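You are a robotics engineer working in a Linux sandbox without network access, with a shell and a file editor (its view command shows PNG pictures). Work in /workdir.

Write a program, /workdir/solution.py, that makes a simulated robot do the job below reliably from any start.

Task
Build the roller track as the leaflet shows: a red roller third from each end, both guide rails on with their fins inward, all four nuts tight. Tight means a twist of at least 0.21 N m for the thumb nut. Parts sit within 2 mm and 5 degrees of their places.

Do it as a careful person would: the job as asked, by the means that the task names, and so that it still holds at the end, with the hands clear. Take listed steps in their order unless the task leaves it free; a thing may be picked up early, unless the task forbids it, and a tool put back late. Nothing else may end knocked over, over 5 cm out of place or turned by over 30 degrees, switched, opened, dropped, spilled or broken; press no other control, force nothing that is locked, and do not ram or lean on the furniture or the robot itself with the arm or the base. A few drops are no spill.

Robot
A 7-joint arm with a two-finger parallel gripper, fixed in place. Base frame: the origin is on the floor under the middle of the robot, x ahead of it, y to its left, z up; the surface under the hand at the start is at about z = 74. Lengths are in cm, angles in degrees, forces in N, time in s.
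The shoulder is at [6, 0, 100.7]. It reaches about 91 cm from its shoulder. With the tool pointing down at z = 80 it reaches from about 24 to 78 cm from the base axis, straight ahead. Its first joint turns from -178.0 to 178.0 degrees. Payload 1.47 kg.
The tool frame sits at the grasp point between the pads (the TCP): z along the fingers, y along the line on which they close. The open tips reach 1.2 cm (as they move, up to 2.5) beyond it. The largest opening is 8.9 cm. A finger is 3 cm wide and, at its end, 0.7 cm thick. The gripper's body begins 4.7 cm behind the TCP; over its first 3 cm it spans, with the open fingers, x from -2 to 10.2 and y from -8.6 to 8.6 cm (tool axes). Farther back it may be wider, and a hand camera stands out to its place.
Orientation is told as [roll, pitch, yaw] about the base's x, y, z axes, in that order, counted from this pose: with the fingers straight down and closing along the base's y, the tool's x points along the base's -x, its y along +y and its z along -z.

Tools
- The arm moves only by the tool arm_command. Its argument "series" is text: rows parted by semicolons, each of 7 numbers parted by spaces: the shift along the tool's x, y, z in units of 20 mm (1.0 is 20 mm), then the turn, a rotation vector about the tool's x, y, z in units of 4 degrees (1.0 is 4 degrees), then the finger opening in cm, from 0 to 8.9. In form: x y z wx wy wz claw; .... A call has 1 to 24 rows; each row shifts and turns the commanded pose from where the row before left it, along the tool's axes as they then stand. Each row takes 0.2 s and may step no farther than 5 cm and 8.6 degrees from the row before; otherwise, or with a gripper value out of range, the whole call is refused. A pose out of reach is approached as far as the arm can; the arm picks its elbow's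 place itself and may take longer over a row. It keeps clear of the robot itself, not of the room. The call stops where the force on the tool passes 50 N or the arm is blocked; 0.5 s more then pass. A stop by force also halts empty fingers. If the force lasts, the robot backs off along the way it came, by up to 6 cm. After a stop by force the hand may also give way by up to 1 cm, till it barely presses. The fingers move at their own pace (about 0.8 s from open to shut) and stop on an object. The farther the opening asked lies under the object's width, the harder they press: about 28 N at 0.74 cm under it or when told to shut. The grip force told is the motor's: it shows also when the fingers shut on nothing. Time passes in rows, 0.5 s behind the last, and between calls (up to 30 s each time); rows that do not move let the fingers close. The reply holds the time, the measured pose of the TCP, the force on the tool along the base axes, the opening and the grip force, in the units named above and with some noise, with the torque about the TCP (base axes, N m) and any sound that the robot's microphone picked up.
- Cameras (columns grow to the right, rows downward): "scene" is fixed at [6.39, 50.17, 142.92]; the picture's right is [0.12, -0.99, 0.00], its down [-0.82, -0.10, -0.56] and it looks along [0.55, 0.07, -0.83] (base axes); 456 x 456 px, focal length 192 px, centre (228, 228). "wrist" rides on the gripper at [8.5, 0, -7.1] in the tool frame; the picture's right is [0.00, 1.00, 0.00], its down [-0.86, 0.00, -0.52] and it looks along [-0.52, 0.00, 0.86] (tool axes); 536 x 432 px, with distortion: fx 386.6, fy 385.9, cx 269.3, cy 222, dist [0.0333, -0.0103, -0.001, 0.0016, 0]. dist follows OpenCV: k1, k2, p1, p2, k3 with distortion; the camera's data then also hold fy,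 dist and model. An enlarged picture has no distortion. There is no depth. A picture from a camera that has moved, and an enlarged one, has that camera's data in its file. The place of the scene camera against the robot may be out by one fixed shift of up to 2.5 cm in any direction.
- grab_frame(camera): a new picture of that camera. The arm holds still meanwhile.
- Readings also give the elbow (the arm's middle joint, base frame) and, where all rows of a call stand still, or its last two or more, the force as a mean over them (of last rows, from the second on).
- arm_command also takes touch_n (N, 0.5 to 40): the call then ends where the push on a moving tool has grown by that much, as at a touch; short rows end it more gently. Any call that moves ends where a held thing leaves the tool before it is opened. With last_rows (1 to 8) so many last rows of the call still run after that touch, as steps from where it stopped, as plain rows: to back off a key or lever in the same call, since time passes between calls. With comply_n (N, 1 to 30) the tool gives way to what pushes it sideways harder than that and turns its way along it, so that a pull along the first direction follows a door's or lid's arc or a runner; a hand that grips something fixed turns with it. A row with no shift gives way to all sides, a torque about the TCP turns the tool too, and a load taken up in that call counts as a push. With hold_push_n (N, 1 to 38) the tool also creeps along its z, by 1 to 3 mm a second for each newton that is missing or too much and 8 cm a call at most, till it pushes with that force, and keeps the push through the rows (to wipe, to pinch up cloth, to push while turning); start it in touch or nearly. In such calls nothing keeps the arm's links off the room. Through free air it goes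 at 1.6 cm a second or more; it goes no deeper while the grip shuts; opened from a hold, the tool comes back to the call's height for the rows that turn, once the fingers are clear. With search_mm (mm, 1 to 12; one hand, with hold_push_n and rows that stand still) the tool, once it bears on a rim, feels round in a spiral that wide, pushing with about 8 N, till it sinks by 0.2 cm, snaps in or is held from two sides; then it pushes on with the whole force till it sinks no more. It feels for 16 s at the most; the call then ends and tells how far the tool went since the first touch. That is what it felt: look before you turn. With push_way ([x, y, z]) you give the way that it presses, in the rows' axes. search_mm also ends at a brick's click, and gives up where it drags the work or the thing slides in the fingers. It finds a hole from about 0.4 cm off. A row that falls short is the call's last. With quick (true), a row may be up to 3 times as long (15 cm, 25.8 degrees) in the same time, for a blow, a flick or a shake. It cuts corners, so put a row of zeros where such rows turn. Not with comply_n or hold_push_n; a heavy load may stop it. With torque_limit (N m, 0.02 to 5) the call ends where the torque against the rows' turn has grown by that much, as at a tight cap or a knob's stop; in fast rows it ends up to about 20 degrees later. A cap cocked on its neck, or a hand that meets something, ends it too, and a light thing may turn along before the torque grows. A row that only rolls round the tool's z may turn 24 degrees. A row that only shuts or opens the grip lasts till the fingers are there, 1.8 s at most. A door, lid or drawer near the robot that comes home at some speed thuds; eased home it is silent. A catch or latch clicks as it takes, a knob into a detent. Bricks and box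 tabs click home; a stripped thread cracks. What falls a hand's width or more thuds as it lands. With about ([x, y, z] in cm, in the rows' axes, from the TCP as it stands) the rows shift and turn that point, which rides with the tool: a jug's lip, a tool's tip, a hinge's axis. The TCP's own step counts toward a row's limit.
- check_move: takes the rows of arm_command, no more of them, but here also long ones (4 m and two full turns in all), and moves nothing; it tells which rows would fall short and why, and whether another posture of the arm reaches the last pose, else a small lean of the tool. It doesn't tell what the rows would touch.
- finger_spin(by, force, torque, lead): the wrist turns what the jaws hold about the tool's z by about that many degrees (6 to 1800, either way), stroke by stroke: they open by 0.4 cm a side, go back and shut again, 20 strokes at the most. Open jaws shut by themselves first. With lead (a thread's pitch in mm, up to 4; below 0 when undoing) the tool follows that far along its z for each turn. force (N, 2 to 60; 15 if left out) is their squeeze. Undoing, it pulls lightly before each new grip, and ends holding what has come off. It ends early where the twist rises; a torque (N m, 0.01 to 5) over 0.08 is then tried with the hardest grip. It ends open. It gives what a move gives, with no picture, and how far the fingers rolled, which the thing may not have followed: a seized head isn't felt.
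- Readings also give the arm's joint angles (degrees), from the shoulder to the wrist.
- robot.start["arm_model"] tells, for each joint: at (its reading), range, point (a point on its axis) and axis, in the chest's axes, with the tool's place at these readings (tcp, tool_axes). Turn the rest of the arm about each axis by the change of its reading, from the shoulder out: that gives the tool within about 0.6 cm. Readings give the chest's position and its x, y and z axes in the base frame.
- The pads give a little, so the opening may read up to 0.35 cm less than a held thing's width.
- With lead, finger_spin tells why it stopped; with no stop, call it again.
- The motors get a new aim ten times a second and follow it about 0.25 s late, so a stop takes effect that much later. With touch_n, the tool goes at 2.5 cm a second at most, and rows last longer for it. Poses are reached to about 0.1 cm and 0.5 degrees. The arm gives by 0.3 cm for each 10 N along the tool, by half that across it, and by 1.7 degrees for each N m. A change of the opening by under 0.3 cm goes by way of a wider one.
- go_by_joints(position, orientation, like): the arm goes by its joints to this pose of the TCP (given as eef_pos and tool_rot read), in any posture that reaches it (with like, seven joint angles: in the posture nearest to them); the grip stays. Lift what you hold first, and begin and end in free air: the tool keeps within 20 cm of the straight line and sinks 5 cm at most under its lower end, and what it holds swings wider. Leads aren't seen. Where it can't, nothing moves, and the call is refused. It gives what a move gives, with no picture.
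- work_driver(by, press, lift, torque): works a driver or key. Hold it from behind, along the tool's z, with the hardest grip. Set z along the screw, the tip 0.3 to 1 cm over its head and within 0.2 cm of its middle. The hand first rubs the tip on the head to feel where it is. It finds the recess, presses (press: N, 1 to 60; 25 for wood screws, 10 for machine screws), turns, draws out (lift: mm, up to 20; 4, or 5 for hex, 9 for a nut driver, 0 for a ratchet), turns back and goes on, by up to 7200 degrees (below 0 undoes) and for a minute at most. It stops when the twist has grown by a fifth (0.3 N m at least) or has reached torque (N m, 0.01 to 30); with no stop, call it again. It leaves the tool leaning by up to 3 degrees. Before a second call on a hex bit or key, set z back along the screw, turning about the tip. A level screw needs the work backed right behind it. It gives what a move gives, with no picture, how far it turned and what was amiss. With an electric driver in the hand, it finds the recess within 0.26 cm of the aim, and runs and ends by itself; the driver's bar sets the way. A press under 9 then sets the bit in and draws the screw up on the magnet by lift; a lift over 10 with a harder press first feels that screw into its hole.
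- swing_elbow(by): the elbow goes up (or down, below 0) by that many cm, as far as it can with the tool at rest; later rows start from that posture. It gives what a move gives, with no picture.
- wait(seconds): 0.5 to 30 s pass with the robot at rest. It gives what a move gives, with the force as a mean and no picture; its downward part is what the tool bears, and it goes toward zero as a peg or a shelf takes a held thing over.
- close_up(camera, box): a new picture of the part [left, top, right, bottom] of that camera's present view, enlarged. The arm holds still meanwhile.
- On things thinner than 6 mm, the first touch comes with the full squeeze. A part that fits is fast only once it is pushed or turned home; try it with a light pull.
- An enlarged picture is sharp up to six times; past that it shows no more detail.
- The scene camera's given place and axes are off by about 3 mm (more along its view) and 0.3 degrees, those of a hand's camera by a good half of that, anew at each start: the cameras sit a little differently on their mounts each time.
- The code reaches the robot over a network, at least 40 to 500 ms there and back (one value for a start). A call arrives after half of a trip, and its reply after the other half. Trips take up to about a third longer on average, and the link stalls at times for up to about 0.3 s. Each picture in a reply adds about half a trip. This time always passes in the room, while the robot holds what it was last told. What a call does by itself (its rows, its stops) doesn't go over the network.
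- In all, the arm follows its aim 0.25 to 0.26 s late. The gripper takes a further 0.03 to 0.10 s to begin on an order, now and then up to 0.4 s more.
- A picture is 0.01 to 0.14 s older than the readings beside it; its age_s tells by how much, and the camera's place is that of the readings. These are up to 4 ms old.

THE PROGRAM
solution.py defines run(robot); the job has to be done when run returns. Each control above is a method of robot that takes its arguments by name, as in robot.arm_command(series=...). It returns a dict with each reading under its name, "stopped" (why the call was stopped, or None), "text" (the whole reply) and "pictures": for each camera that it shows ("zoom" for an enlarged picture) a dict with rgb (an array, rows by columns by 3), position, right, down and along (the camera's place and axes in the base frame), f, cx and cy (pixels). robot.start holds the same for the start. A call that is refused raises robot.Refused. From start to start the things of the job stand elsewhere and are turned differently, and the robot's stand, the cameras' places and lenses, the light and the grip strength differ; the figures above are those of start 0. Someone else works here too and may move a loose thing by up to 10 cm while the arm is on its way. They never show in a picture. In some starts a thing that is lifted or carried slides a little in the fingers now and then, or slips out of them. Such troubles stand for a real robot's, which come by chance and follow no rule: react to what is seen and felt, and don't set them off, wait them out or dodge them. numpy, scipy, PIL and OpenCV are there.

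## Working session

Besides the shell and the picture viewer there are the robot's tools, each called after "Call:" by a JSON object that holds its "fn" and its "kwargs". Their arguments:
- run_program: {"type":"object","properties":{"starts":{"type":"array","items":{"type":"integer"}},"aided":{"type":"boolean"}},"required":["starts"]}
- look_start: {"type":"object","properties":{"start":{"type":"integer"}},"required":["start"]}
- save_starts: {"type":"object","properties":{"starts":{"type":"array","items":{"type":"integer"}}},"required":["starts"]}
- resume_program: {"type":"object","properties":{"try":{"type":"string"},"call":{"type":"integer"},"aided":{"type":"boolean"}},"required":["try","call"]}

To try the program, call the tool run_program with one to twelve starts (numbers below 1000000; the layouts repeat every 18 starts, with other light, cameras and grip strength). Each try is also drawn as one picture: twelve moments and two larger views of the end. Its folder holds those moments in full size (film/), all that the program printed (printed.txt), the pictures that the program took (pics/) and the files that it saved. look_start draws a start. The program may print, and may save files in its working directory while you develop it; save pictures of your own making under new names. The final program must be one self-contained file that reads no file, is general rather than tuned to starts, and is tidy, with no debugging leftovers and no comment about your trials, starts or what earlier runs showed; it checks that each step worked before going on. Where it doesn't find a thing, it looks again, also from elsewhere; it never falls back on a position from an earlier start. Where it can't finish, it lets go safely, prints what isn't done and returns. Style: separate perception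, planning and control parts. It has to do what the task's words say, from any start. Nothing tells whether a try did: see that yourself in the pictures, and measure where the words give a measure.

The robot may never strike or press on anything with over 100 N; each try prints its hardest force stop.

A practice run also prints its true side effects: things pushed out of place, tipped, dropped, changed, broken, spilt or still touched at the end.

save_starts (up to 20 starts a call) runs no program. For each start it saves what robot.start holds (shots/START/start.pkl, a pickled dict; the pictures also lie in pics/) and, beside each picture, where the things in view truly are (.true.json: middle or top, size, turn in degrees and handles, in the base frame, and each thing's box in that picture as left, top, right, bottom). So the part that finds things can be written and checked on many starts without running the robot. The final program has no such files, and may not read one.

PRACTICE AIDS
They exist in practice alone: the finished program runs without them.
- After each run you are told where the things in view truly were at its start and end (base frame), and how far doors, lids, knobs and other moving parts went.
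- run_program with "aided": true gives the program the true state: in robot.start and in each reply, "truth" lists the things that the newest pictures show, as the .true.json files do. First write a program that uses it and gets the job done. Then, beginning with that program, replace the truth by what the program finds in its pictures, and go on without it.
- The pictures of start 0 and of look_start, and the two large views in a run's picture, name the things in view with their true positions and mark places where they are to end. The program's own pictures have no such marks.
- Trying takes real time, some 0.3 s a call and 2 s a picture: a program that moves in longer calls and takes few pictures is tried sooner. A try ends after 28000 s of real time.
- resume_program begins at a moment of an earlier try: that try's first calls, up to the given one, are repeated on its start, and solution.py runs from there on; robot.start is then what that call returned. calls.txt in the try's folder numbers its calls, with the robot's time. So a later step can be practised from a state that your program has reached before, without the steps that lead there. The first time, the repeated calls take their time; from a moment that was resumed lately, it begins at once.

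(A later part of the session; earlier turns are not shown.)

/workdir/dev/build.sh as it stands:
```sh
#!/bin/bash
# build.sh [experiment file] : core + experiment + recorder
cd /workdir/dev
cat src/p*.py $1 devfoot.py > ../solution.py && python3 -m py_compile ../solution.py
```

```bash
cd /workdir/dev; cat src/p2b_parts.py
```

```text
# ---- The loose things --------------------------------------------------------

def outline(solids, covers, eye):
    """The edges of the outline that convex solids show to an eye above them, but for what `covers` hide."""
    def flatten(points):
        return np.float32(100 * (points[:, :2] - eye[:2]) / np.maximum(eye[2] - points[:, 2:], 0.5))

    step = 0.007 * max(eye[2], 8)
    hulls = [solid[cv2.convexHull(flatten(solid), returnPoints=False).ravel()] for solid in solids + covers]
    pieces = []
    for hull in hulls[:len(solids)]:
        sides = np.roll(hull, -1, axis=0) - hull
        lengths = np.linalg.norm(sides, axis=1)
        ends = np.cumsum(lengths)
        runs = np.arange(step / 2, ends[-1], step)
        index = np.searchsorted(ends, runs)
        tangents = sides[index] / lengths[index, None]
        points = hull[index] + tangents * (runs - ends[index] + lengths[index])[:, None]
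        bare = np.ones(len(points), bool)
        for other in (flatten(other) for other in hulls if other is not hull):
            bare &= [cv2.pointPolygonTest(other, tuple(map(float, spot)), True) < 0.02 for spot in flatten(points)]
        pieces.append((points[bare], tangents[bare], hull.mean(axis=0) - points[bare]))
    return Edges(*map(np.vstack, zip(*pieces)))


class Kind:
    """What a kind of thing looks like.

    `image` is high on it, by `contrast` at least.  The search looks for a rectangle of `half_size` round `centre`,
    with the thing's origin `rest_z` above the bench.  `solids` give its outline, and `ends` are the points that
    tell how far it is from a place.  The fingers close on it across `width`, round `core`, along the axes marked in
    `pinched`; `play` is how far it may then be off along and about the tool's axes.
    """
    covers = []
    flanks = (-1, 1)
    turns = (0,)
    rest_z = 0.0
    core = (0, 0, 0)
    colour = body = None

    def edges(self, view, placement):
        return outline(self.solids, self.covers, view.eye(placement))

    def coloured(self, view, placement):
        return self.colour is None or view.colour(apply(placement, self.body)) == self.colour

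    def genuine(self, view, placement):
        """Whether the details are right, where an outline has been found."""
        return True


class Roller(Kind):
    image, contrast = staticmethod(View.darkness), 0.14
    half_size, centre, rest_z, yaws = (ROLLER_HALF_BODY, ROLLER_RADIUS), (0, 0, 0), REST_Z, range(0, 180, 5)
    spread = (1, 1, 1.0, 0, 6, 5)
    ends = box((-ROLLER_HALF_BODY, ROLLER_HALF_BODY), (0,), (0,))
    width, pinched, play = 2 * ROLLER_RADIUS, (0, 1, 1), (0.5, 0.05, 0.3, 0, 4, 0.3)
    viewing_distance = 26
    covers = [turned([(end * ROLLER_HALF_BODY, PIN_RADIUS + 0.08), (end * ROLLER_HALF_LENGTH, PIN_RADIUS + 0.08)], 0)
              for end in (-1, 1)]
    body = box(np.linspace(-5, 5, 21), (-0.3, 0, 0.3), (0,))

    def __init__(self, colour):
        self.name, self.colour = f"{colour} roller", colour
        radius = ROLLER_RADIUS - (0.022 if colour == "red" else 0.006)     # a glossy rim mirrors what lies round it
        self.solids = [turned([(end * (ROLLER_HALF_BODY - inset), radius - ROLLER_CHAMFER + inset)
                               for end in (-1, 1) for inset in (0, ROLLER_CHAMFER)], 0)]

    def genuine(self, view, placement):
        """The body must end in paler pins."""
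        image, steps = self.image(view), []
        for end in (-1, 1):
            body, pin = (apply(placement, box(end * np.array(xs), (-0.15, 0, 0.15), (z,)))
                         for xs, z in (((4.6, 5.0), 0.4), ((6.0, 6.15, 6.3), 0.25)))
            if view.shows(pin).all():
                steps.append(np.median(view.values(image, body)) - np.percentile(view.values(image, pin), 30))
        return bool(steps) and min(steps) > 0.06 and max(steps) > self.contrast

    def blocks(self, placement):
        return [Block(placement, (-5.75, 5.75), (0, 0), (0, 0), ROLLER_RADIUS)]


class Rail(Kind):
    name = "rail"
    image, contrast = staticmethod(View.yellowness), 0.16
    half_size, centre, yaws = (RAIL_HALF_LENGTH, 1.2), (0, 0.3, RAIL_THICKNESS), range(0, 180, 3)
    turns = (0, 180)
    spread = (1, 1, 1.5, 3, 3, 3)
    ends = box((-STUD_X, STUD_X), (0, RAIL_FRONT), (0,))
    width, core, pinched, play = FIN_THICKNESS, (0, FIN_Y, 0), (0, 1, 0), (0.5, 0.05, 0.3, 0, 3, 0.1)
    viewing_distance = 36
    solids = [box((-RAIL_HALF_LENGTH, RAIL_HALF_LENGTH), (RAIL_BACK, RAIL_FRONT), (0, RAIL_THICKNESS)),
              np.vstack([box((-half, half), FIN_FACES, (z,))
                         for half, z in ((FIN_HALF_FOOT, RAIL_THICKNESS), (FIN_HALF_TOP, FIN_TOP))])]

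    def edges(self, view, placement):
        pieces, outward = [super().edges(view, placement)], np.c_[ring(1, 24), np.zeros(24)]
        for x in (-STUD_X, STUD_X):
            rim = (x, 0, 0) + RAIL_HOLE_RADIUS * outward
            rim[:, 2] = np.where(outward @ (view.eye(placement) - (x, 0, 0)) > 0, RAIL_THICKNESS, 0)
            pieces.append((rim, np.cross((0, 0, 1), outward), outward))
        return Edges(*map(np.vstack, zip(*pieces)))

    def blocks(self, placement):
        return [Block(placement, (-RAIL_HALF_LENGTH, RAIL_HALF_LENGTH), (RAIL_BACK, RAIL_FRONT), (0, RAIL_THICKNESS)),
                Block(placement, (-FIN_HALF_FOOT, FIN_HALF_FOOT), FIN_FACES, (0, FIN_TOP))]


class Nut(Kind):
    name = "nut"
    image, contrast = staticmethod(View.darkness), 0.14
    half_size, centre, yaws = (NUT_RADIUS, NUT_RADIUS), (0, 0, NUT_HEIGHT / 2), (0,)
    spread = (1, 1, 1.0, 6, 6, 0)
    ends = np.array([centre], float)
    width, pinched, play = 2 * NUT_RADIUS, (1, 1, 0), (0.5, 0.06, 0, 0, 0, 0)
    viewing_distance = 24
    solids = [turned([(COLLAR_HEIGHT, NUT_RADIUS - 0.05), (NUT_HEIGHT - 0.1, NUT_RADIUS - 0.03),
                      (NUT_HEIGHT, NUT_RADIUS - 0.1)], 2),
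              turned([(0, COLLAR_RADIUS), (COLLAR_HEIGHT, COLLAR_RADIUS)], 2)]
    colour, body = "black", turned([(NUT_HEIGHT, 0.85)], 2)

    def edges(self, view, placement):
        pieces, outward = [super().edges(view, placement)], np.c_[ring(1, 24), np.zeros(24)]
        if np.linalg.norm(view.eye(placement)) < 20:
            pieces.append(((0, 0, NUT_HEIGHT) + NUT_HOLE_RADIUS * outward, np.cross((0, 0, 1), outward), -outward))
        return Edges(*map(np.vstack, zip(*pieces)))

    def genuine(self, view, placement):
        """The top must be in view and, if it is near enough to tell, have a hole in it."""
        face, middle = apply(placement, self.body), apply(placement, turned([(NUT_HEIGHT, r) for r in (0.1, 0.25, 0.4)], 2))
        steps = view.values(view.brightness(), middle) - np.median(view.values(view.brightness(), face))
        return view.shows(face).all() and (np.linalg.norm(view.eye(placement)) > 32 or np.abs(steps).max() > 0.12)

    def blocks(self, placement):
        return [Block(placement, (-0.6, 0.6), (-0.6, 0.6), (0.65, 0.65), 0.75)]


class Leaflet(Kind):
    name = "leaflet"
    image, contrast = staticmethod(View.whiteness), 0.06
    half_size, centre, yaws = (LEAFLET_HALF_WIDTH, 0.7), (0, 0.7, 0), range(0, 360, 3)
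    flanks = (-1,)
    spread = (3, 1, 0, 2, 0, 3)
    leaning = pose(rotation=turn("x", -LEAFLET_LEAN))
    solids = [apply(leaning, box((-LEAFLET_HALF_WIDTH, LEAFLET_HALF_WIDTH), (0, 0.1), (0, LEAFLET_HEIGHT)))]

    def edges(self, view, placement):
        face = rectangle(-LEAFLET_HALF_WIDTH, LEAFLET_HALF_WIDTH, 0.2, LEAFLET_HEIGHT, 0)
        return Edges(*(vectors @ turn("x", 90 - LEAFLET_LEAN).T for vectors in polygon_edges([face])))

    def blocks(self, placement):
        width = (-LEAFLET_HALF_WIDTH, LEAFLET_HALF_WIDTH)
        return [Block(placement @ self.leaning, width, (0, 1), (0, LEAFLET_HEIGHT)),
                Block(placement, width, (6, 20), (0, 11))]


RED_ROLLER, BLACK_ROLLER = Roller("red"), Roller("black")
RAIL, NUT, LEAFLET = Rail(), Nut(), Leaflet()
ROLLERS = (RED_ROLLER, BLACK_ROLLER)

Part = namedtuple("Part", "kind pose shown")
Part.__doc__ = "A part where it was last seen, with the share of its outline that was in view."
Place = namedtuple("Place", "kind pose name")
Place.__doc__ = "Where a part is to go."


LEVEL = (1, 1, 0, 0, 0, 1)         # the freedom of a thing that stays level


def search(kind, view, bench):
    """Rough poses at which a patch of the kind's size stands out from what lies beside it."""
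    plan = Plan.under([view], bench + kind.rest_z + kind.centre[2], 0.2)
    image, shown = plan.redraw(view, kind.image(view))
    image[~shown] = np.median(image[shown])
    length, width = kind.half_size
    ticks = np.arange(-int(length / plan.cell) - 8, int(length / plan.cell) + 9) * plan.cell
    grid, scores = np.stack(np.meshgrid(ticks, ticks), axis=-1), []
    for yaw in kind.yaws:
        along, across = np.moveaxis(grid @ turn("z", yaw)[:2, :2], -1, 0)
        beyond = np.maximum(np.abs(along) - length, np.abs(across) - width)
        inner, flanks = beyond < -0.15, [(beyond > 0.1) & (beyond < 0.8) & (side * across > 0) for side in kind.flanks]
        scores.append(np.min([cv2.filter2D(image, -1, np.float32(inner / inner.sum() - flank / flank.sum()))
                              for flank in flanks], axis=0))
    best, choice, poses = np.max(scores, axis=0) * shown, np.argmax(scores, axis=0), []
    while best.max() > kind.contrast and len(poses) < 24:
        row, column = np.unravel_index(best.argmax(), best.shape)
        found = flat_pose(*plan.place(column, row), plan.z, kind.yaws[choice[row, column]])
        local = np.abs(apply(inverse(found), plan.points))
        best[(local[..., 0] < 1.6 * length) & (local[..., 1] < 2 * width + 0.2)] = 0
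        poses.append(found)
    return poses


def fit_part(kind, views, guesses, spread=None, reaches=(12, 6, 3, 1.5), axes=None):
    """Refines the best of several guesses at a pose, which may be off by `spread` along and about `axes` or its own."""
    images = [kind.image(view) for view in views]
    spread = np.maximum(kind.spread if spread is None else spread, 1e-4)
    slack = 1.0 + 0.04 * views[-1].focal[0] / np.linalg.norm(views[-1].eye(guesses[0])[1:])

    def refine(guess):
        pivot = guess if axes is None else axes
        local = inverse(pivot) @ guess
        fit = fit_edges(views, images, kind.edges, lambda values, view: (pivot @ small_pose(values) @ local, view.camera),
                        spread, reaches, kind.contrast / 4, slack)
        return pivot @ small_pose(fit.values) @ local, fit

    return max(map(refine, guesses), key=lambda result: result[1].support * np.sqrt(result[1].found))


def refit(part, views, bench):
    """The part's pose by several views, level on the bench or in its rest if it is nearly so."""
    kind = part.kind
    placement = fit_part(kind, views, [part.pose])[0]
    middle, height = apply(placement, kind.centre), bench + kind.rest_z + kind.centre[2]
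    level = flat_pose(*middle[:2], height, heading(placement[:3, 0])) @ pose(-np.array(kind.centre))
    REC.note('refit', placement[:3, 3], 'tilt', tilt(placement), 'dev', deviation(kind, level, placement))  #DEV
    if deviation(kind, level, placement) > 0.65:
        return placement
    return fit_part(kind, views, [level], np.multiply(kind.spread, LEVEL), (6, 3, 1.5))[0]


def still_there(part, view):
    return fit_part(part.kind, [view], [part.pose], np.multiply(part.kind.spread, 0.05), (3, 1.5))[1].support > 0.6


def squared_up(kind, held):
    """A part's pose in the tool's axes once the fingers have closed on it, given the one before."""
    way = held[1, :3] * kind.pinched
    way /= np.linalg.norm(way)
    pivot = apply(inverse(held), PADS[:3, 3])
    pivot -= way * (way @ (pivot - kind.core))
    rotation = Rotation.from_rotvec(np.cross(held[:3, :3] @ way, (0, 1, 0))).as_matrix() @ held[:3, :3]
    return pose(PADS[:3, 3] - rotation @ pivot, rotation)


def fit_held(kind, view, held):
    """Where the view shows a part in the tool's axes, given where it was; None if it is not there."""
    pads, reaches = view.tool @ PADS, (20, 10, 5, 2, 1.5)

    def guesses(pitches):
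        return [pads @ pose((x, 0, 0), turn("y", pitch)) @ inverse(PADS) @ held
                for x, pitch in product((0, -0.7, 0.7), pitches)]

    placement, fit = fit_part(kind, [view], guesses([0]), np.multiply(kind.play, LEVEL), reaches, pads)
    REC.note('held', kind.name, (inverse(view.tool) @ placement)[:3, 3], 'was', held[:3, 3], 'sup', fit.support)  #DEV
    if kind is not NUT:
        slid, better = fit_part(kind, [view], guesses([0, -8, 8]), kind.play, reaches, pads)
        REC.note('   free', (inverse(view.tool) @ slid)[:3, 3], 'rot', rotation_vector((inverse(view.tool) @ slid)[:3, :3] @ held[:3, :3].T), 'sup', better.support, 'dev', deviation(kind, slid, placement))  #DEV
        if deviation(kind, slid, placement) > 0.45 or fit.support < better.support - 0.2:
            placement, fit = slid, better
    return squared_up(kind, inverse(view.tool) @ placement) if fit.support > 0.55 else None


def seen_in_place(place, view):
    """Whether the view shows the right part at the place; one view tells height less well than the rest."""
    kind = place.kind
    placement, fit = fit_part(kind, [view], [place.pose], np.multiply(kind.spread, 0.2), (6, 3, 1.5))
    off = np.abs(apply(placement, kind.ends) - apply(place.pose, kind.ends)).max(axis=0)
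    REC.note('check', place.name, 'sup', fit.support, 'off', off, kind.coloured(view, placement))  #DEV
    return fit.support > 0.5 and np.all(off < (0.35, 0.35, 0.7)) and kind.coloured(view, placement)


def share_shown(kind, view, placement):
    return view.shows(apply(placement, kind.edges(view, placement).points)).mean()


def deviation(kind, a, b):
    """How far apart two poses put a part, at the most; a roller may be either way round."""
    ends, others = apply(a, kind.ends), apply(b, kind.ends)
    ways = (others, others[::-1]) if kind in ROLLERS else (others,)
    return min(np.linalg.norm(ends - way, axis=1).max() for way in ways)


def find_leaflet(views, frame):
    """The pose of the leaflet that stands behind the frame, if the first view shows its foot."""
    guesses = [rough @ pose(-np.array(LEAFLET.centre)) for rough in search(LEAFLET, views[0], frame[2, 3])
               if apply(inverse(frame), rough[:3, 3])[1] > WALL_OUTER + 4 and rough[:3, 1] @ frame[:3, 1] > 0.5]
    if not guesses:
        return None
    placement, fit = fit_part(LEAFLET, views, [guesses[0] @ pose((x, 0, 0)) for x in (-4, -2, 0, 2, 4)])
    return placement if fit.support > 0.4 else None


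def free_bench(view, part, bench):
    """A function that tells how far points are from the nearest thing, other than this part, on the bare bench."""
    plan = Plan.under([view], bench, 0.15, limit=30)
    image, shown = plan.redraw(view, np.log(cv2.GaussianBlur(view.rgb, (0, 0), 1.0) + 12))
    own = plan.redraw(view, view.mask([apply(part.pose, solid) for solid in part.kind.solids], 3))[0]
    near = cv2.dilate(own, cv2.getStructuringElement(cv2.MORPH_ELLIPSE, (7, 7))) > 0
    slope = np.hypot(cv2.Sobel(image, -1, 1, 0), cv2.Sobel(image, -1, 0, 1)).max(axis=2) / (8 * plan.cell)
    bare = (shown & (slope < 0.45)) | near
    labels = cv2.connectedComponents(np.uint8(bare), connectivity=4)[1]
    mine = np.isin(labels, np.unique(labels[own > 0])) & bare
    room = cv2.distanceTransform(np.uint8(mine), cv2.DIST_L2, 5) * plan.cell

    def distance(points):
        return cv2.remap(room, np.float32((points[None, :, :2] - plan.low) / plan.cell), None, cv2.INTER_LINEAR)[0]

    return distance


# ---- What is known of the bench ----------------------------------------------

class Scene:
    """The frame, the leaflet, the loose parts where they were last seen, and the places that are filled."""

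    def __init__(self, frame):
        self.frame, self.bench = frame, frame[2, 3]
        self.leaflet = None
        self.parts, self.filled = [], []

    def walls(self, top=FRAME_TOP):
        return [Block(self.frame, (-FRAME_HALF_LENGTH, FRAME_HALF_LENGTH), (side * COMB_INNER, side * WALL_OUTER), (0, top))
                for side in (-1, 1)]

    def board(self):
        return [] if self.leaflet is None else LEAFLET.blocks(self.leaflet)

    def screens(self):
        return self.walls(FRAME_TOP - 0.2) + self.board()

    def obstacles(self, but=None):
        blocks = self.walls() + self.board()
        blocks += [Block(self.frame, (x, x), (y, y), (0, STUD_TOP - 0.3), 0.3)
                   for x in (-STUD_X, STUD_X) for y in (-STUD_Y, STUD_Y)]
        blocks.append(Block(self.frame, (-FRAME_HALF_LENGTH, FRAME_HALF_LENGTH), (-COMB_INNER, COMB_INNER), (0, FRAME_FLOOR)))
        for thing in self.parts + self.filled:
            if thing is not but:
                blocks += thing.kind.blocks(thing.pose)
        return blocks

    def over_frame(self, point):
        x, y, _ = np.abs(apply(inverse(self.frame), point))
        return x < FRAME_HALF_LENGTH and y < WALL_OUTER

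    def loose(self, kind):
        return [part for part in self.parts if part.kind is kind]

    def forget(self, part):
        self.parts = [other for other in self.parts if other is not part]

    def replace(self, part, placement):
        self.forget(part)
        self.parts.append(part._replace(pose=placement))
        return self.parts[-1]

    def has(self, place):
        return any(other is place for other in self.filled)

    def vacate(self, place):
        self.filled = [other for other in self.filled if other is not place]

    def update(self, view, kinds):
        """Takes in what the view shows of these kinds, and drops what it ought to show but does not."""
        for kind in kinds:
            for old in self.loose(kind):
                if share_shown(kind, view, old.pose) > 0.9:
                    self.forget(old)
            for new in self._sightings(kind, view):
                twins = [old for old in self.loose(kind) if self._coincide(old, new)]
                if all(old.shown <= new.shown + 0.1 for old in twins) \
                        and not any(self._coincide(place, new) for place in self.filled if place.kind is kind):
                    for old in twins:
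                        self.forget(old)
                    self.parts.append(new)

    @staticmethod
    def _coincide(a, b):
        middle = apply(b.pose, b.kind.centre)
        return abs(a.pose[:3, 0] @ b.pose[:3, 0]) > 0.97 * (a.kind is not NUT) \
            and min(block.distance(middle) for block in a.kind.blocks(a.pose)) < 0.4

    def _sightings(self, kind, view):
        """The parts of a kind that the view shows, lying on the bench, in a rest or on the frame."""
        eye = view.camera[:3, 3]
        for rough in search(kind, view, self.bench):
            higher = shifted(rough, (eye - rough[:3, 3]) * (FRAME_TOP - kind.rest_z / 2) / (eye[2] - rough[2, 3]))
            levels = [rough, higher] if self.over_frame(higher[:3, 3]) else [rough]
            guesses = [level @ flat_pose(0, 0, 0, yaw) @ pose(-np.array(kind.centre)) for level in levels for yaw in kind.turns]
            guesses = [guess for guess in guesses if share_shown(kind, view, guess) > 0.3]
            if not guesses:
                continue
            placement, fit = fit_part(kind, [view], guesses, np.multiply(kind.spread, LEVEL))
            if not kind.coloured(view, placement):
                continue
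            if kind is not NUT and not (fit.support > 0.85 and kind.genuine(view, placement)):
                other, better = fit_part(kind, [view], guesses)
                if better.support > fit.support - 0.02 and abs(other[2, 3] - self.bench - 3) < 4:
                    placement, fit = other, better
            shown = share_shown(kind, view, placement)
            if fit.support > 0.72 and shown > 0.4 and kind.coloured(view, placement) and kind.genuine(view, placement):
                yield Part(kind, placement, shown)
```

```bash
cd /workdir/dev; cat src/p3_plan.py
```

```text
# =============================================================================
# Planning
# =============================================================================

SHOULDER = np.array([6.0, 0.0, 100.7])
WRIST_BACK, WRIST_ASIDE = 24.7, 7.6        # from the TCP to the wrist's middle joint
UPPER_ARM, FOREARM, FOREARM_KINK = 29.8, 35.1, 12.75
SAFE_HEIGHT = 10.5                 # of the TCP above the bench: fingers and what they hold clear the frame
MOST_TWIST = 135                   # of the hand against the arm

ROLLER_DEPTH = 0.6                 # fingertips below a held roller's axis
FLOOR_GAP = 0.25                   # fingertips above what lies under them
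FIN_GRIP_X = 8.0                   # near enough to the rail's end for the camera to see the hole

Grasp = namedtuple("Grasp", "tool opening cost")
Drag = namedtuple("Drag", "tool shift")


def places(frame):
    """The places to fill, stage by stage, in the leaflet's order."""
    def slots(kind, indices):
        return [Place(kind, frame @ flat_pose(SLOT_X[i], 0, SEAT_Z, 90), f"{kind.name} in slot {i + 1}") for i in indices]

    sides = {"near": -1, "far": 1}
    black = sorted(set(range(len(SLOT_X))) - set(RED_SLOTS), key=lambda i: abs(SLOT_X[i]))
    return [slots(RED_ROLLER, RED_SLOTS), slots(BLACK_ROLLER, black),
            [Place(RAIL, frame @ flat_pose(0, side * STUD_Y, FRAME_TOP, 90 + 90 * side), f"{name} guide rail")
             for name, side in sides.items()],
            [Place(NUT, frame @ flat_pose(end * STUD_X, side * STUD_Y, FRAME_TOP + RAIL_THICKNESS, 0), f"{name} {hand} nut")
             for name, side in sides.items() for hand, end in (("left", -1), ("right", 1))]]


# ---- What the arm can do -----------------------------------------------------

def hand_rotation(camera_heading, lean=0.0):
    """The hand with its camera on the side of that heading, and its fingers leaning out towards it."""
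    return turn("z", camera_heading + 180) @ turn("y", lean) @ HAND_DOWN


def bearing(point):
    return heading(point[:2] - SHOULDER[:2])


def lean_of(tool):
    return 180 - tilt(tool)


def twist(tool):
    """How far the camera's side of the hand is turned from pointing away from the robot."""
    return wrap(heading(tool[:3, 0]) - bearing(tool[:3, 3]))


def strain(tool):
    """A cost for the arm's posture at this pose: infinite out of reach, and high with the wrist straight."""
    along = tool[:3, 2]
    wrist = tool[:3, 3] - WRIST_BACK * along - SHOULDER
    aside = wrist - along * (wrist @ along)
    wrist = wrist - WRIST_ASIDE * aside / np.linalg.norm(aside)
    stretch = np.linalg.norm(wrist)
    if not 14 < stretch < 63.3 or abs(twist(tool)) > MOST_TWIST:
        return np.inf
    droop = np.degrees(np.arccos((FOREARM ** 2 + stretch ** 2 - UPPER_ARM ** 2) / (2 * FOREARM * stretch))
                       - np.arcsin(wrist[2] / stretch)) + FOREARM_KINK
    forearm = turn("z", heading(wrist)) @ turn("y", droop)[:, 0]
    bend = np.degrees(np.arccos(np.clip(forearm @ along, -1, 1)))
    return max(0, 20 - bend) / 20 + (twist(tool) / 180) ** 2


def upright_posture(azimuth):
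    return [azimuth, -20, 0, 120, 0, 50, 0]


def filled_box(solid, step):
    low, high = solid.min(axis=0), solid.max(axis=0)
    return box(*(np.linspace(a, b, int(np.ceil((b - a) / step)) + 1) for a, b in zip(low, high)))


@lru_cache(maxsize=None)
def hand_points(gap):
    """Points that fill the fingers, and points that fill the rest of the hand with its camera."""
    half = max(5.5, 4.15 + gap / 2)
    body = [box((-2, 2), (-half, half), (-4.7, -8)), box((-2, 10.2), (-5, 5), (-4.7, -12)),
            box((-4.5, 4.5), (-6, 6), (-8, -26))]
    return (np.vstack([filled_box(solid, 0.5) for solid in finger_solids(gap)]),
            np.vstack([filled_box(solid, 2.0) for solid in body]))


def room(points, blocks):
    """The least distance between the points and the blocks."""
    middle = points.mean(axis=0)
    radius = np.linalg.norm(points - middle, axis=1).max()
    return min([block.distance(points).min() for block in blocks if block.distance(middle) < radius + 3], default=3.0)


def hand_room(tool, gap, blocks):
    fingers, body = (apply(tool, points) for points in hand_points(gap))
    return min(room(fingers, blocks), room(body, blocks) - 0.8)


def route(start, goal, gap, scene):
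    """Poses that lead to the goal above the work, clear of the leaflet, and without winding up the wrist."""
    safe = scene.bench + SAFE_HEIGHT
    first, last = (raised(end, max(0, safe - end[2, 3])) for end in (start, goal))
    turning = twist(goal) - twist(start) + bearing(goal[:3, 3]) - bearing(start[:3, 3])
    shares = np.linspace(0, 1, 9)[1:-1]
    clearances = [hand_room(between(first, last, share), gap, scene.board()) for share in shares]
    ends = min(hand_room(end, gap, scene.board()) for end in (first, last))
    if abs(turning) < 150 and min(clearances) > min(ends - 0.2, 1.5):
        return [first, last, goal]
    above = np.r_[scene.frame[:2, 3], max(first[2, 3], last[2, 3])]
    return [first, pose(above, hand_rotation(bearing(above) + (twist(start) + twist(goal)) / 2)), last, goal]


# ---- Where to look from ------------------------------------------------------

def camera_aimed_at(point, distance, rotation, mount):
    """The tool pose that puts the point in the middle of the picture."""
    return pose(point - rotation @ apply(mount, (0, 0, distance)), rotation)


def survey_pose(azimuth, radius=47, lean=38):
    return pose(SHOULDER + turn("z", azimuth) @ (radius, 0, 12), hand_rotation(azimuth, lean))


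def viewpoint(point, distance, mount, scene, lean=22, swing=0):
    """A pose that shows the point from about that distance, lean and side, as the arm and the leaflet allow."""
    def cost(option):
        tool, other_lean = option
        return strain(tool) + abs(other_lean - lean) / 60 + max(0, 2 - hand_room(tool, OPEN, scene.board()))

    options = [(camera_aimed_at(point, distance, hand_rotation(bearing(point) + swing, other), mount), other)
               for other in range(-8, 65, 6)]
    return min(options, key=cost)[0]


def frame_viewpoints(frame, mount):
    """Poses that show the frame from sides far enough apart to tell the error of the camera's mount."""
    ahead = heading(frame[:3, 1])
    return [camera_aimed_at(apply(frame, (x, y, FRAME_TOP)), distance, hand_rotation(ahead + swing, lean), mount)
            for x, y, swing, lean, distance in ((0, 3, 0, 25, 32), (0, 3, 80, 0, 28), (-11, 3, 0, 0, 18),
                                                (11, 3, 0, 0, 18), (0, 3, -80, 0, 28))]


def lookouts(frame):
    """Poses that show the bench round the frame: first the likely places, then nearer and wider ones."""
    middle = bearing(frame[:3, 3])
    return ([survey_pose(middle + swing) for swing in (0, 34, -34)]
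            + [survey_pose(middle + swing, 42, 5) for swing in (-40, 0, 40)]
            + [survey_pose(middle + swing, 58, 30) for swing in (45, 15, -15, -45)])


def overview(frame, mount):
    """A pose that shows all the places."""
    return camera_aimed_at(apply(frame, (0, -1.5, FRAME_TOP)), 36, hand_rotation(heading(frame[:3, 1]), 25), mount)


def choose_part(place, scene, failed):
    """The loose part that suits the place best, of those seen whole if there are any, and not yet failed with."""
    def cost(part):
        effort = spacing(part.pose, scene.frame) + 0.2 * spacing(part.pose, place.pose)
        if part.kind is NUT:
            effort = spacing(part.pose, place.pose)
        elif part.kind is RAIL:
            effort = abs(wrap(heading(part.pose[:3, 0]) - heading(place.pose[:3, 0]))) / 4
        troubles = sum(part.kind.blocks(part.pose)[0].distance(tool[:3, 3]) < 2.5 for tool in failed)
        return effort + 100 * (part.shown < 0.85 and part.kind is not RAIL) + 15 * troubles

    return min(scene.loose(place.kind), key=cost, default=None)


# ---- How to take hold --------------------------------------------------------

def above_floor(tool, gap, floor):
    """The pose, raised if need be till its fingers end at the height `floor`."""
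    return raised(tool, max(0, floor - apply(tool, finger_corners(gap))[:, 2].min()))


def finger_corners(gap):
    return np.vstack(finger_solids(gap))


def at_tip(point, rotation, x=0.0):
    """The tool pose that brings the end of the shut fingers, `x` off their middle, to the point."""
    return pose(point - rotation @ (x, 0, TIP), rotation)


def along_part(part, end):
    """The hand upright over the part, with its camera towards that end."""
    return part.pose[:3, :3] @ hand_rotation(90 - 90 * end)


def roller_grasps(part, scene):
    for end, shift, lean, opening in product((1, -1), (0, 1.5, -1.5, 3), (0, 15, 30), (2.4, 1.9)):
        rotation = along_part(part, end) @ turn("y", lean)
        tool = at_tip(apply(part.pose, (end * shift, 0, -ROLLER_DEPTH)), rotation)
        yield Grasp(above_floor(tool, opening, scene.bench + 0.15), opening, abs(shift) / 2 + lean / 10 + 2.4 - opening)


def rail_grasps(part, scene):
    for end, lean, play in product((1, -1), (0, 6, -6, 12, -12, 18, -18), (0.6, 0.3)):
        opening = FIN_THICKNESS + 2 * play + round(1.6 * abs(np.sin(np.radians(lean))), 1)
        spot = apply(part.pose, (end * FIN_GRIP_X, FIN_Y, RAIL_THICKNESS + FLOOR_GAP))
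        tool = at_tip(spot, along_part(part, end) @ turn("x", lean))
        yield Grasp(above_floor(tool, opening, spot[2]), opening, abs(lean) / 6 + 0.6 - play)


def nut_grasps(part, scene):
    outward = bearing(part.pose[:3, 3])
    rotations = [(swing, 0) for swing in range(-120, 121, 10)] + list(product(range(-45, 46, 15), range(10, 61, 5)))
    for (swing, lean), play in product(rotations, (0.55, 0.3)):
        spot, opening = apply(part.pose, (0, 0, FLOOR_GAP)), 2 * (NUT_RADIUS + play)
        tool = at_tip(spot, part.pose[:3, :3] @ hand_rotation(outward + swing, lean), -0.8 * min(1, lean / 20))
        yield Grasp(above_floor(tool, opening, spot[2] - lean / 400), opening, (3 + lean / 8 if lean else 0) + 0.55 - play)


GRASPS = {RED_ROLLER: roller_grasps, BLACK_ROLLER: roller_grasps, RAIL: rail_grasps, NUT: nut_grasps}


def hover(tool, scene):
    return raised(tool, max(6.0, scene.bench + SAFE_HEIGHT - tool[2, 3]))


def choose_grasp(part, scene, blocks, bare=None, failed=(), least=0.1):
    """The easiest grasp with room for the hand, unlike the failed ones; `bare` tells the room on the bench."""
    best = Grasp(None, None, np.inf)
    for grasp in sorted(GRASPS[part.kind](part, scene), key=lambda grasp: grasp.cost):
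        cost = grasp.cost + strain(grasp.tool) + strain(hover(grasp.tool, scene))
        cost += sum(2 * (grasp.tool[:3, 1] @ tool[:3, 1]) ** 2 for tool in failed if spacing(tool, grasp.tool) < 2)
        if cost >= best.cost:
            continue
        space = hand_room(grasp.tool, grasp.opening, blocks)
        if space < least:
            continue
        if bare is not None:
            fingers = apply(grasp.tool, hand_points(grasp.opening)[0])
            space = min(space, bare(fingers[fingers[:, 2] < scene.bench + 2]).min())
        cost += 3 * max(0, 0.7 - space)
        if cost < best.cost:
            best = grasp._replace(cost=cost)
    return best if best.tool is not None else None


def pressing_poses(part):
    """Poses in which the shut fingers rest on the part."""
    if part.kind is RAIL:
        spot = (0, -0.7, RAIL_THICKNESS)
        rotations = [along_part(part, end) @ turn("x", lean) for lean in (0, 10, -10, 20, -20, 30, -30) for end in (1, -1)]
    else:
        spot = (0, 0, NUT_HEIGHT if part.kind is NUT else ROLLER_RADIUS)
        rotations = [hand_rotation(heading(part.pose[:3, 0]) + swing) for swing in range(0, 360, 45)]
    for rotation in rotations:
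        corners = box((-FINGER_HALF_WIDTH, FINGER_HALF_WIDTH), (-FINGER_THICKNESS, FINGER_THICKNESS), (TIP,)) @ rotation.T
        lowest = corners[corners[:, 2] < corners[:, 2].min() + 0.1].mean(axis=0)
        yield pose(apply(part.pose, spot) - lowest, rotation)


def choose_drag(part, scene):
    """The shortest slide under a fingertip that takes the part to where it can be grasped."""
    blocks = scene.obstacles(but=part)
    fin = part.kind.blocks(part.pose)[1:]
    outline_points = np.vstack([filled_box(solid, 0.7) for solid in part.kind.solids[:1]])
    squeeze = min(0.3, room(apply(part.pose, outline_points), blocks) - 0.05)
    tools = [tool for tool in pressing_poses(part) if strain(tool) + strain(hover(tool, scene)) < np.inf
             and hand_room(tool, 0, blocks + fin) > 0.05]
    across = heading(part.pose[:3, 1])
    for length, swing in product((1, 1.5, 2, 3, 4, 6, 8, 11), (0, 180, 45, -45, 135, -135, 90, -90)):
        shift = turn("z", across + swing) @ (length, 0, 0)
        steps = [shift * share for share in np.linspace(0, 1, int(length) + 2)[1:]]
        if any(room(apply(shifted(part.pose, step), outline_points), blocks) < squeeze for step in steps) \
                or choose_grasp(part._replace(pose=shifted(part.pose, shift)), scene, blocks, least=0.6) is None:
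            continue
        for tool in tools:
            if all(hand_room(shifted(tool, step), 0, blocks) > 0.05 and strain(shifted(tool, step)) < np.inf for step in steps):
                return Drag(tool, shift)
    return None


def choose_resting_place(part, grasp, scene, bare):
    """Where the hand can put down a nut that it holds leaning, so that it can take it again upright."""
    blocks, options = scene.obstacles(but=part), []
    for radius, swing, spin in product(np.arange(52, 70, 2.5), range(-24, 25, 3), (0, 30, -30)):
        spot = np.r_[(SHOULDER + turn("z", bearing(part.pose[:3, 3]) + swing) @ (radius, 0, 0))[:2], scene.bench]
        tool = flat_pose(*spot, swing + spin) @ pose(-part.pose[:3, 3]) @ grasp.tool
        space = min(bare(spot[None])[0], room(spot[None] + (0, 0, 0.5), blocks))
        if space > 2.4:
            upright = hover(at_tip(spot, hand_rotation(bearing(spot))), scene)
            options.append((strain(tool) + strain(hover(tool, scene)) + strain(upright) + max(0, 5 - bare(spot[None])[0])
                            + spacing(tool, grasp.tool) / 20, tool))
    for cost, tool in sorted(options, key=lambda option: option[0]):
        if cost < np.inf and hand_room(tool, grasp.opening, blocks) > 1:
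            return tool
    return None


# ---- How to put down ---------------------------------------------------------

def placing_pose(place, held, tool):
    """The tool pose that brings a part, held at `held` in the tool's axes, to the place."""
    if place.kind is NUT:
        rotation = hand_rotation(bearing(place.pose[:3, 3]))
        return pose(place.pose[:3, 3] - rotation @ held[:3, 3], rotation)
    options = [place.pose @ flat_pose(0, 0, 0, yaw) @ inverse(held) for yaw in ((0, 180) if place.kind in ROLLERS else (0,))]
    return min(options, key=lambda option: abs(twist(option)) + 0.01 * abs(twist(option) - twist(tool)))
```

```bash
cd /workdir/dev; cat src/p2_percep.py; ./build.sh x_nut.py
```

```text
# =============================================================================
# Perception
# =============================================================================

def camera_pose(picture):
    left, _, right = np.linalg.svd(np.array([picture["right"], picture["down"], picture["along"]], float).T)
    return pose(picture["position"], left @ right)


class View:
    """A picture of the hand camera, with the camera's pose and the hand's state."""

    def __init__(self, picture, camera, tool, gap):
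        self.rgb = picture["rgb"].astype(np.float32)
        self.height, self.width = self.rgb.shape[:2]
        self.focal = np.array([picture["f"], picture.get("fy", picture["f"])], float)
        self.centre = np.array([picture["cx"], picture["cy"]], float)
        self.distortion = np.array(picture.get("dist", np.zeros(5)), float)
        self.camera, self.tool = camera, tool
        self.screens = []
        self.fingers = self.mask([apply(tool, solid) for solid in finger_solids(gap)], 4)
        self.light = np.percentile(self.rgb[self.fingers == 0, 1], 70)

    def mask(self, solids, margin):
        """The pixels that these convex solids cover, and a margin round them."""
        mask = np.zeros((self.height, self.width), np.uint8)
        for solid in solids:
            cv2.fillConvexPoly(mask, cv2.convexHull(np.int32(np.round(self.project(solid)))), 1)
        return cv2.dilate(mask, np.ones((2 * margin + 1, 2 * margin + 1), np.uint8))

    def project(self, points, camera=None):
        local = apply(inverse(self.camera if camera is None else camera), points)
        depth = np.maximum(local[..., 2], 0.5)
        x, y = local[..., 0] / depth, local[..., 1] / depth
        k1, k2, p1, p2, k3 = self.distortion
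        r2 = np.minimum(x * x + y * y, 2.0)
        gain = 1 + r2 * (k1 + r2 * (k2 + r2 * k3))
        bent = np.stack([x * gain + 2 * p1 * x * y + p2 * (r2 + 2 * x * x),
                         y * gain + 2 * p2 * x * y + p1 * (r2 + 2 * y * y)], axis=-1)
        return bent * self.focal + self.centre

    def sample(self, image, pixels):
        """The image's values at a two-dimensional array of pixel positions."""
        return cv2.remap(image, np.float32(pixels), None, cv2.INTER_LINEAR, borderValue=0)

    def sees(self, pixels):
        pixels = np.asarray(pixels)
        u, v = np.round(pixels[..., 0]).astype(int), np.round(pixels[..., 1]).astype(int)
        inside = (u >= 1) & (u < self.width - 1) & (v >= 1) & (v < self.height - 1)
        return inside & (self.fingers[np.where(inside, v, 0), np.where(inside, u, 0)] == 0)

    def shows(self, points):
        """Which points are in the picture, with neither a finger nor one of the screens in front."""
        shown = self.sees(self.project(points))
        for screen in self.screens:
            shown &= ~screen.hides(points, self.camera[:3, 3])
        return shown

    def values(self, image, points):
        return self.sample(image, self.project(points)[None])[0]

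    def eye(self, placement):
        """Where the camera is, in the axes of a placed model."""
        return apply(inverse(placement), self.camera[:3, 3])

    def brightness(self):
        return np.log(self.rgb.mean(axis=2) + 12)

    def darkness(self):
        """High on black and on red things."""
        return self.rgb[..., 1] / -self.light

    def colour(self, points):
        """Whether what is shown at these points is "red", "black" or neither."""
        points = points[self.shows(points)]
        if not len(points):
            return None
        red, green, _ = self.values(self.rgb, points).T
        if np.median((red + 12) / (green + 12)) > 1.5:
            return "red"
        return "black" if np.percentile(green, 75) < 0.6 * self.light else None

    def yellowness(self):
        return (self.rgb[..., :2].min(axis=2) - self.rgb[..., 2]) / (self.rgb.max(axis=2) + 40)

    def whiteness(self):
        """High on what is paler than the bench, and level on all else."""
        palest = np.log(self.rgb.min(axis=2) + 12)
        return np.maximum(palest, np.percentile(palest[self.fingers == 0], 40))


class Plan:
    """A level grid in the base frame, on which views are redrawn as seen from above."""

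    def __init__(self, low, high, z, cell):
        self.low, self.z, self.cell = np.array(low, float), z, cell
        xs, ys = (np.arange(a, b, cell) for a, b in zip(low, high))
        self.points = np.stack([*np.meshgrid(xs, ys), np.full((len(ys), len(xs)), z)], axis=-1)

    @classmethod
    def under(cls, views, z, cell, limit=60.0):
        """The grid that covers what these views show at height z."""
        corners = []
        for view in views:
            pixels = np.array([(u, v) for u in (0, view.width) for v in (0, view.height)])
            rays = np.c_[(pixels - view.centre) / view.focal, np.ones(4)] @ view.camera[:3, :3].T
            run = (view.camera[2, 3] - z) / np.maximum(-rays[:, 2:], 0.05) * rays[:, :2]
            corners += list(view.camera[:2, 3] + np.clip(run, -limit, limit))
        return cls(np.min(corners, axis=0), np.max(corners, axis=0), z, cell)

    def redraw(self, view, image):
        """The image on the grid, and where the view shows the grid."""
        pixels = view.project(self.points)
        return view.sample(image, pixels), view.sees(pixels)

    def place(self, column, row):
        return self.low + self.cell * np.array([column, row])


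# ---- Fitting models to edges -------------------------------------------------

Edges = namedtuple("Edges", "points tangents inward")
Edges.__doc__ = "Points on a model's edges, the edges' directions, and directions towards their marked side."
Fit = namedtuple("Fit", "values found support")
Fit.__doc__ = "Fitted values, how many edge points were found, and their share of those in view."


def polygon_edges(polygons, step=0.25):
    """Edge points round level polygons whose corners run anticlockwise."""
    points, tangents = [], []
    for polygon in polygons:
        for a, b in zip(polygon, np.roll(polygon, -1, axis=0)):
            length = np.linalg.norm(b - a)
            count = max(1, round(length / step))
            shares = (np.arange(count) + 1) / (count + 1)
            points += list(a + shares[:, None] * (b - a))
            tangents += [(b - a) / length] * count
    tangents = np.array(tangents)
    return Edges(np.array(points), tangents, np.cross((0, 0, 1), tangents))


def rectangle(x0, x1, y0, y1, z):
    (x0, x1), (y0, y1) = sorted((x0, x1)), sorted((y0, y1))
    return np.array([(x0, y0, z), (x1, y0, z), (x1, y1, z), (x0, y1, z)], float)


def find_edges(view, image, edges, placement, camera, reach, least):
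    """Searches across the projected edges for steps at which the image rises towards the marked side.

    Returns the points found, their pixels, the edges' normals there, their weights, and how many were in view.
    """
    pixels, ahead, aside = (view.project(apply(placement, edges.points + 0.01 * way), camera)
                            for way in (0, edges.tangents, edges.inward))
    along = (ahead - pixels) / np.maximum(np.linalg.norm(ahead - pixels, axis=1, keepdims=True), 1e-9)
    normals = along[:, ::-1] * (-1, 1)
    normals *= np.sign(np.sum(normals * (aside - pixels), axis=1, keepdims=True))
    shown = view.shows(apply(placement, edges.points)) & view.sees(pixels + 3 * normals) & view.sees(pixels - 3 * normals)
    points, pixels, along, normals = edges.points[shown], pixels[shown], along[shown], normals[shown]
    if not len(points):
        return points, pixels, normals, np.zeros(0), 0
    offsets = np.arange(-reach - 3, reach + 3.01, 0.5)
    line = pixels[:, None] + offsets[None, :, None] * normals[:, None]
    profile = np.mean([view.sample(image, line + k * along[:, None]) for k in (-1, 0, 1)], axis=0)
    taps = np.arange(-3, 3.01, 0.5)
    kernel = taps * np.exp(-taps ** 2 / 1.6)
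    rise = cv2.filter2D(profile, -1, np.float32(2 * kernel / np.abs(kernel).sum())[None])
    peaks = (rise >= np.roll(rise, 1, axis=1)) & (rise > np.roll(rise, -1, axis=1))
    usable = peaks & (np.abs(offsets) <= reach) & view.sees(line - 2 * normals[:, None]) \
        & view.sees(line + 2 * normals[:, None])
    merit = np.where(usable, rise * np.exp(-(offsets / reach) ** 2), 0)
    rows, best = np.arange(len(points)), np.clip(merit.argmax(axis=1), 1, len(offsets) - 2)
    before, top, after = (rise[rows, best + k] for k in (-1, 0, 1))
    offset = offsets[best] + 0.25 * (before - after) / np.minimum(before - 2 * top + after, -1e-9)
    found = (merit.max(axis=1) > 0) & (top > least)
    weights = np.sqrt(np.minimum(top[found] / (4 * least), 1))
    return points[found], (pixels + offset[:, None] * normals)[found], normals[found], weights, len(points)


def fit_edges(views, images, model, locate, spread, reaches, least, slack=1.2):
    """Fits a model to the edges in several views.

    model(view, placement) gives the model's Edges, and locate(values, view) its placement and the camera's pose.
    The values start at zero and are expected within `spread`; `reaches` are the search widths in pixels, by round.
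    An edge must rise by `least`, and counts as found within `slack` pixels.
    """
    spread = np.array(spread, float)
    values = np.zeros(len(spread))
    for reach in np.maximum(reaches, slack + 0.3):
        matches = []
        for view, image in zip(views, images):
            placement, camera = locate(values, view)
            matches.append(find_edges(view, image, model(view, placement), placement, camera, reach, least))

        def misses(trial):
            result = []
            for view, (points, pixels, normals, weights, _) in zip(views, matches):
                placement, camera = locate(trial, view)
                result.append(weights * np.sum((view.project(apply(placement, points), camera) - pixels) * normals, 1))
            return np.concatenate(result)

        scale = max(slack / 2.4, reach / 5)
        for _ in range(6):
            miss = misses(values)
            slopes = np.array([(misses(values + 1e-3 * unit) - miss) / 1e-3 for unit in np.eye(len(values))]).T
            trust = 1 / (1 + (miss / scale) ** 2) / scale ** 2
            values = values - np.linalg.solve(slopes.T @ (trust[:, None] * slopes) + np.diag(spread ** -2.0),
                                              slopes.T @ (trust * miss) + values / spread ** 2)
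    found = np.sum(np.abs(misses(values)) < slack)
    return Fit(values, found, found / max(sum(match[4] for match in matches), 20))


# ---- The frame ---------------------------------------------------------------

def frame_edges():
    """The outlines of the walls' and the teeth's top faces."""
    ends = np.r_[-FRAME_HALF_LENGTH, np.c_[SLOT_X - SLOT_HALF_MOUTH, SLOT_X + SLOT_HALF_MOUTH].ravel(),
                 FRAME_HALF_LENGTH].reshape(-1, 2)
    faces = []
    for side in (-1, 1):
        faces.append(rectangle(-FRAME_HALF_LENGTH, FRAME_HALF_LENGTH, side * WALL_INNER, side * WALL_OUTER, FRAME_TOP))
        faces += [rectangle(a, b, side * COMB_INNER, side * COMB_OUTER, FRAME_TOP) for a, b in ends]
    return polygon_edges(faces)


def frame_candidates(views, count=4):
    """Poses at which the frame's outline best matches the edges seen at the height of its top."""
    plan = Plan.under(views, BENCH_Z + FRAME_TOP, 0.2)
    total, seen = 0, 0
    for view in views:
        image, shown = plan.redraw(view, view.brightness())
        shown = cv2.erode(np.uint8(shown), np.ones((5, 5), np.uint8))
        slope = cv2.Sobel(image, -1, 1, 0) + 1j * cv2.Sobel(image, -1, 0, 1)
        total, seen = total + shown * slope / (np.abs(slope) + 0.25), seen + shown
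    field = fft.fft2(np.complex64(total / np.maximum(seen, 1)), [fft.next_fast_len(n + 90) for n in seen.shape])
    edges, matches = frame_edges(), []
    weights = np.where(np.abs(edges.tangents[:, 1]) > 0.5, 3.0, 1.0)
    for yaw in np.arange(0, 180, 1.5):
        rotation = turn("z", yaw)
        cells = np.round(edges.points @ rotation.T / plan.cell).astype(int)
        inward = edges.inward @ rotation.T
        pattern = np.zeros(field.shape, np.complex64)
        np.add.at(pattern, (cells[:, 1], cells[:, 0]), weights * (inward[:, 0] + 1j * inward[:, 1]))
        score = fft.ifft2(field * np.conj(fft.fft2(pattern))).real
        row, column = np.unravel_index(score.argmax(), score.shape)
        matches.append((score[row, column], flat_pose(*plan.place(column, row), BENCH_Z, yaw)))
    return [match[1] for match in sorted(matches, key=lambda match: -match[0])[:count]]


def fit_frame(views, frame, reaches, mount_spread=1e-4):
    """Refines the frame's pose and, with views from several sides, the error of the camera's mount."""
    edges = frame_edges()

    def locate(values, view):
        return frame @ flat_pose(*values[:4]), view.camera @ small_pose(values[4:])

    fit = fit_edges(views, [view.brightness() for view in views], lambda view, placement: edges, locate,
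                    [1, 1, 0.3, 3] + [mount_spread] * 6, reaches, 0.03)
    return locate(fit.values, views[0])[0], small_pose(fit.values[4:]), fit


def find_frame(view):
    """The frame's pose, with its y axis away from the robot, if the view shows enough of it."""
    frame, _, fit = max((fit_frame([view], guess, (4, 2, 1.5)) for guess in frame_candidates([view])),
                        key=lambda result: result[2].support)
    if fit.support < 0.8 or view.shows(apply(frame, frame_edges().points)).mean() < 0.4:
        return None
    return frame if frame[:2, 1] @ frame[:2, 3] > 0 else frame @ flat_pose(0, 0, 0, 180)
```

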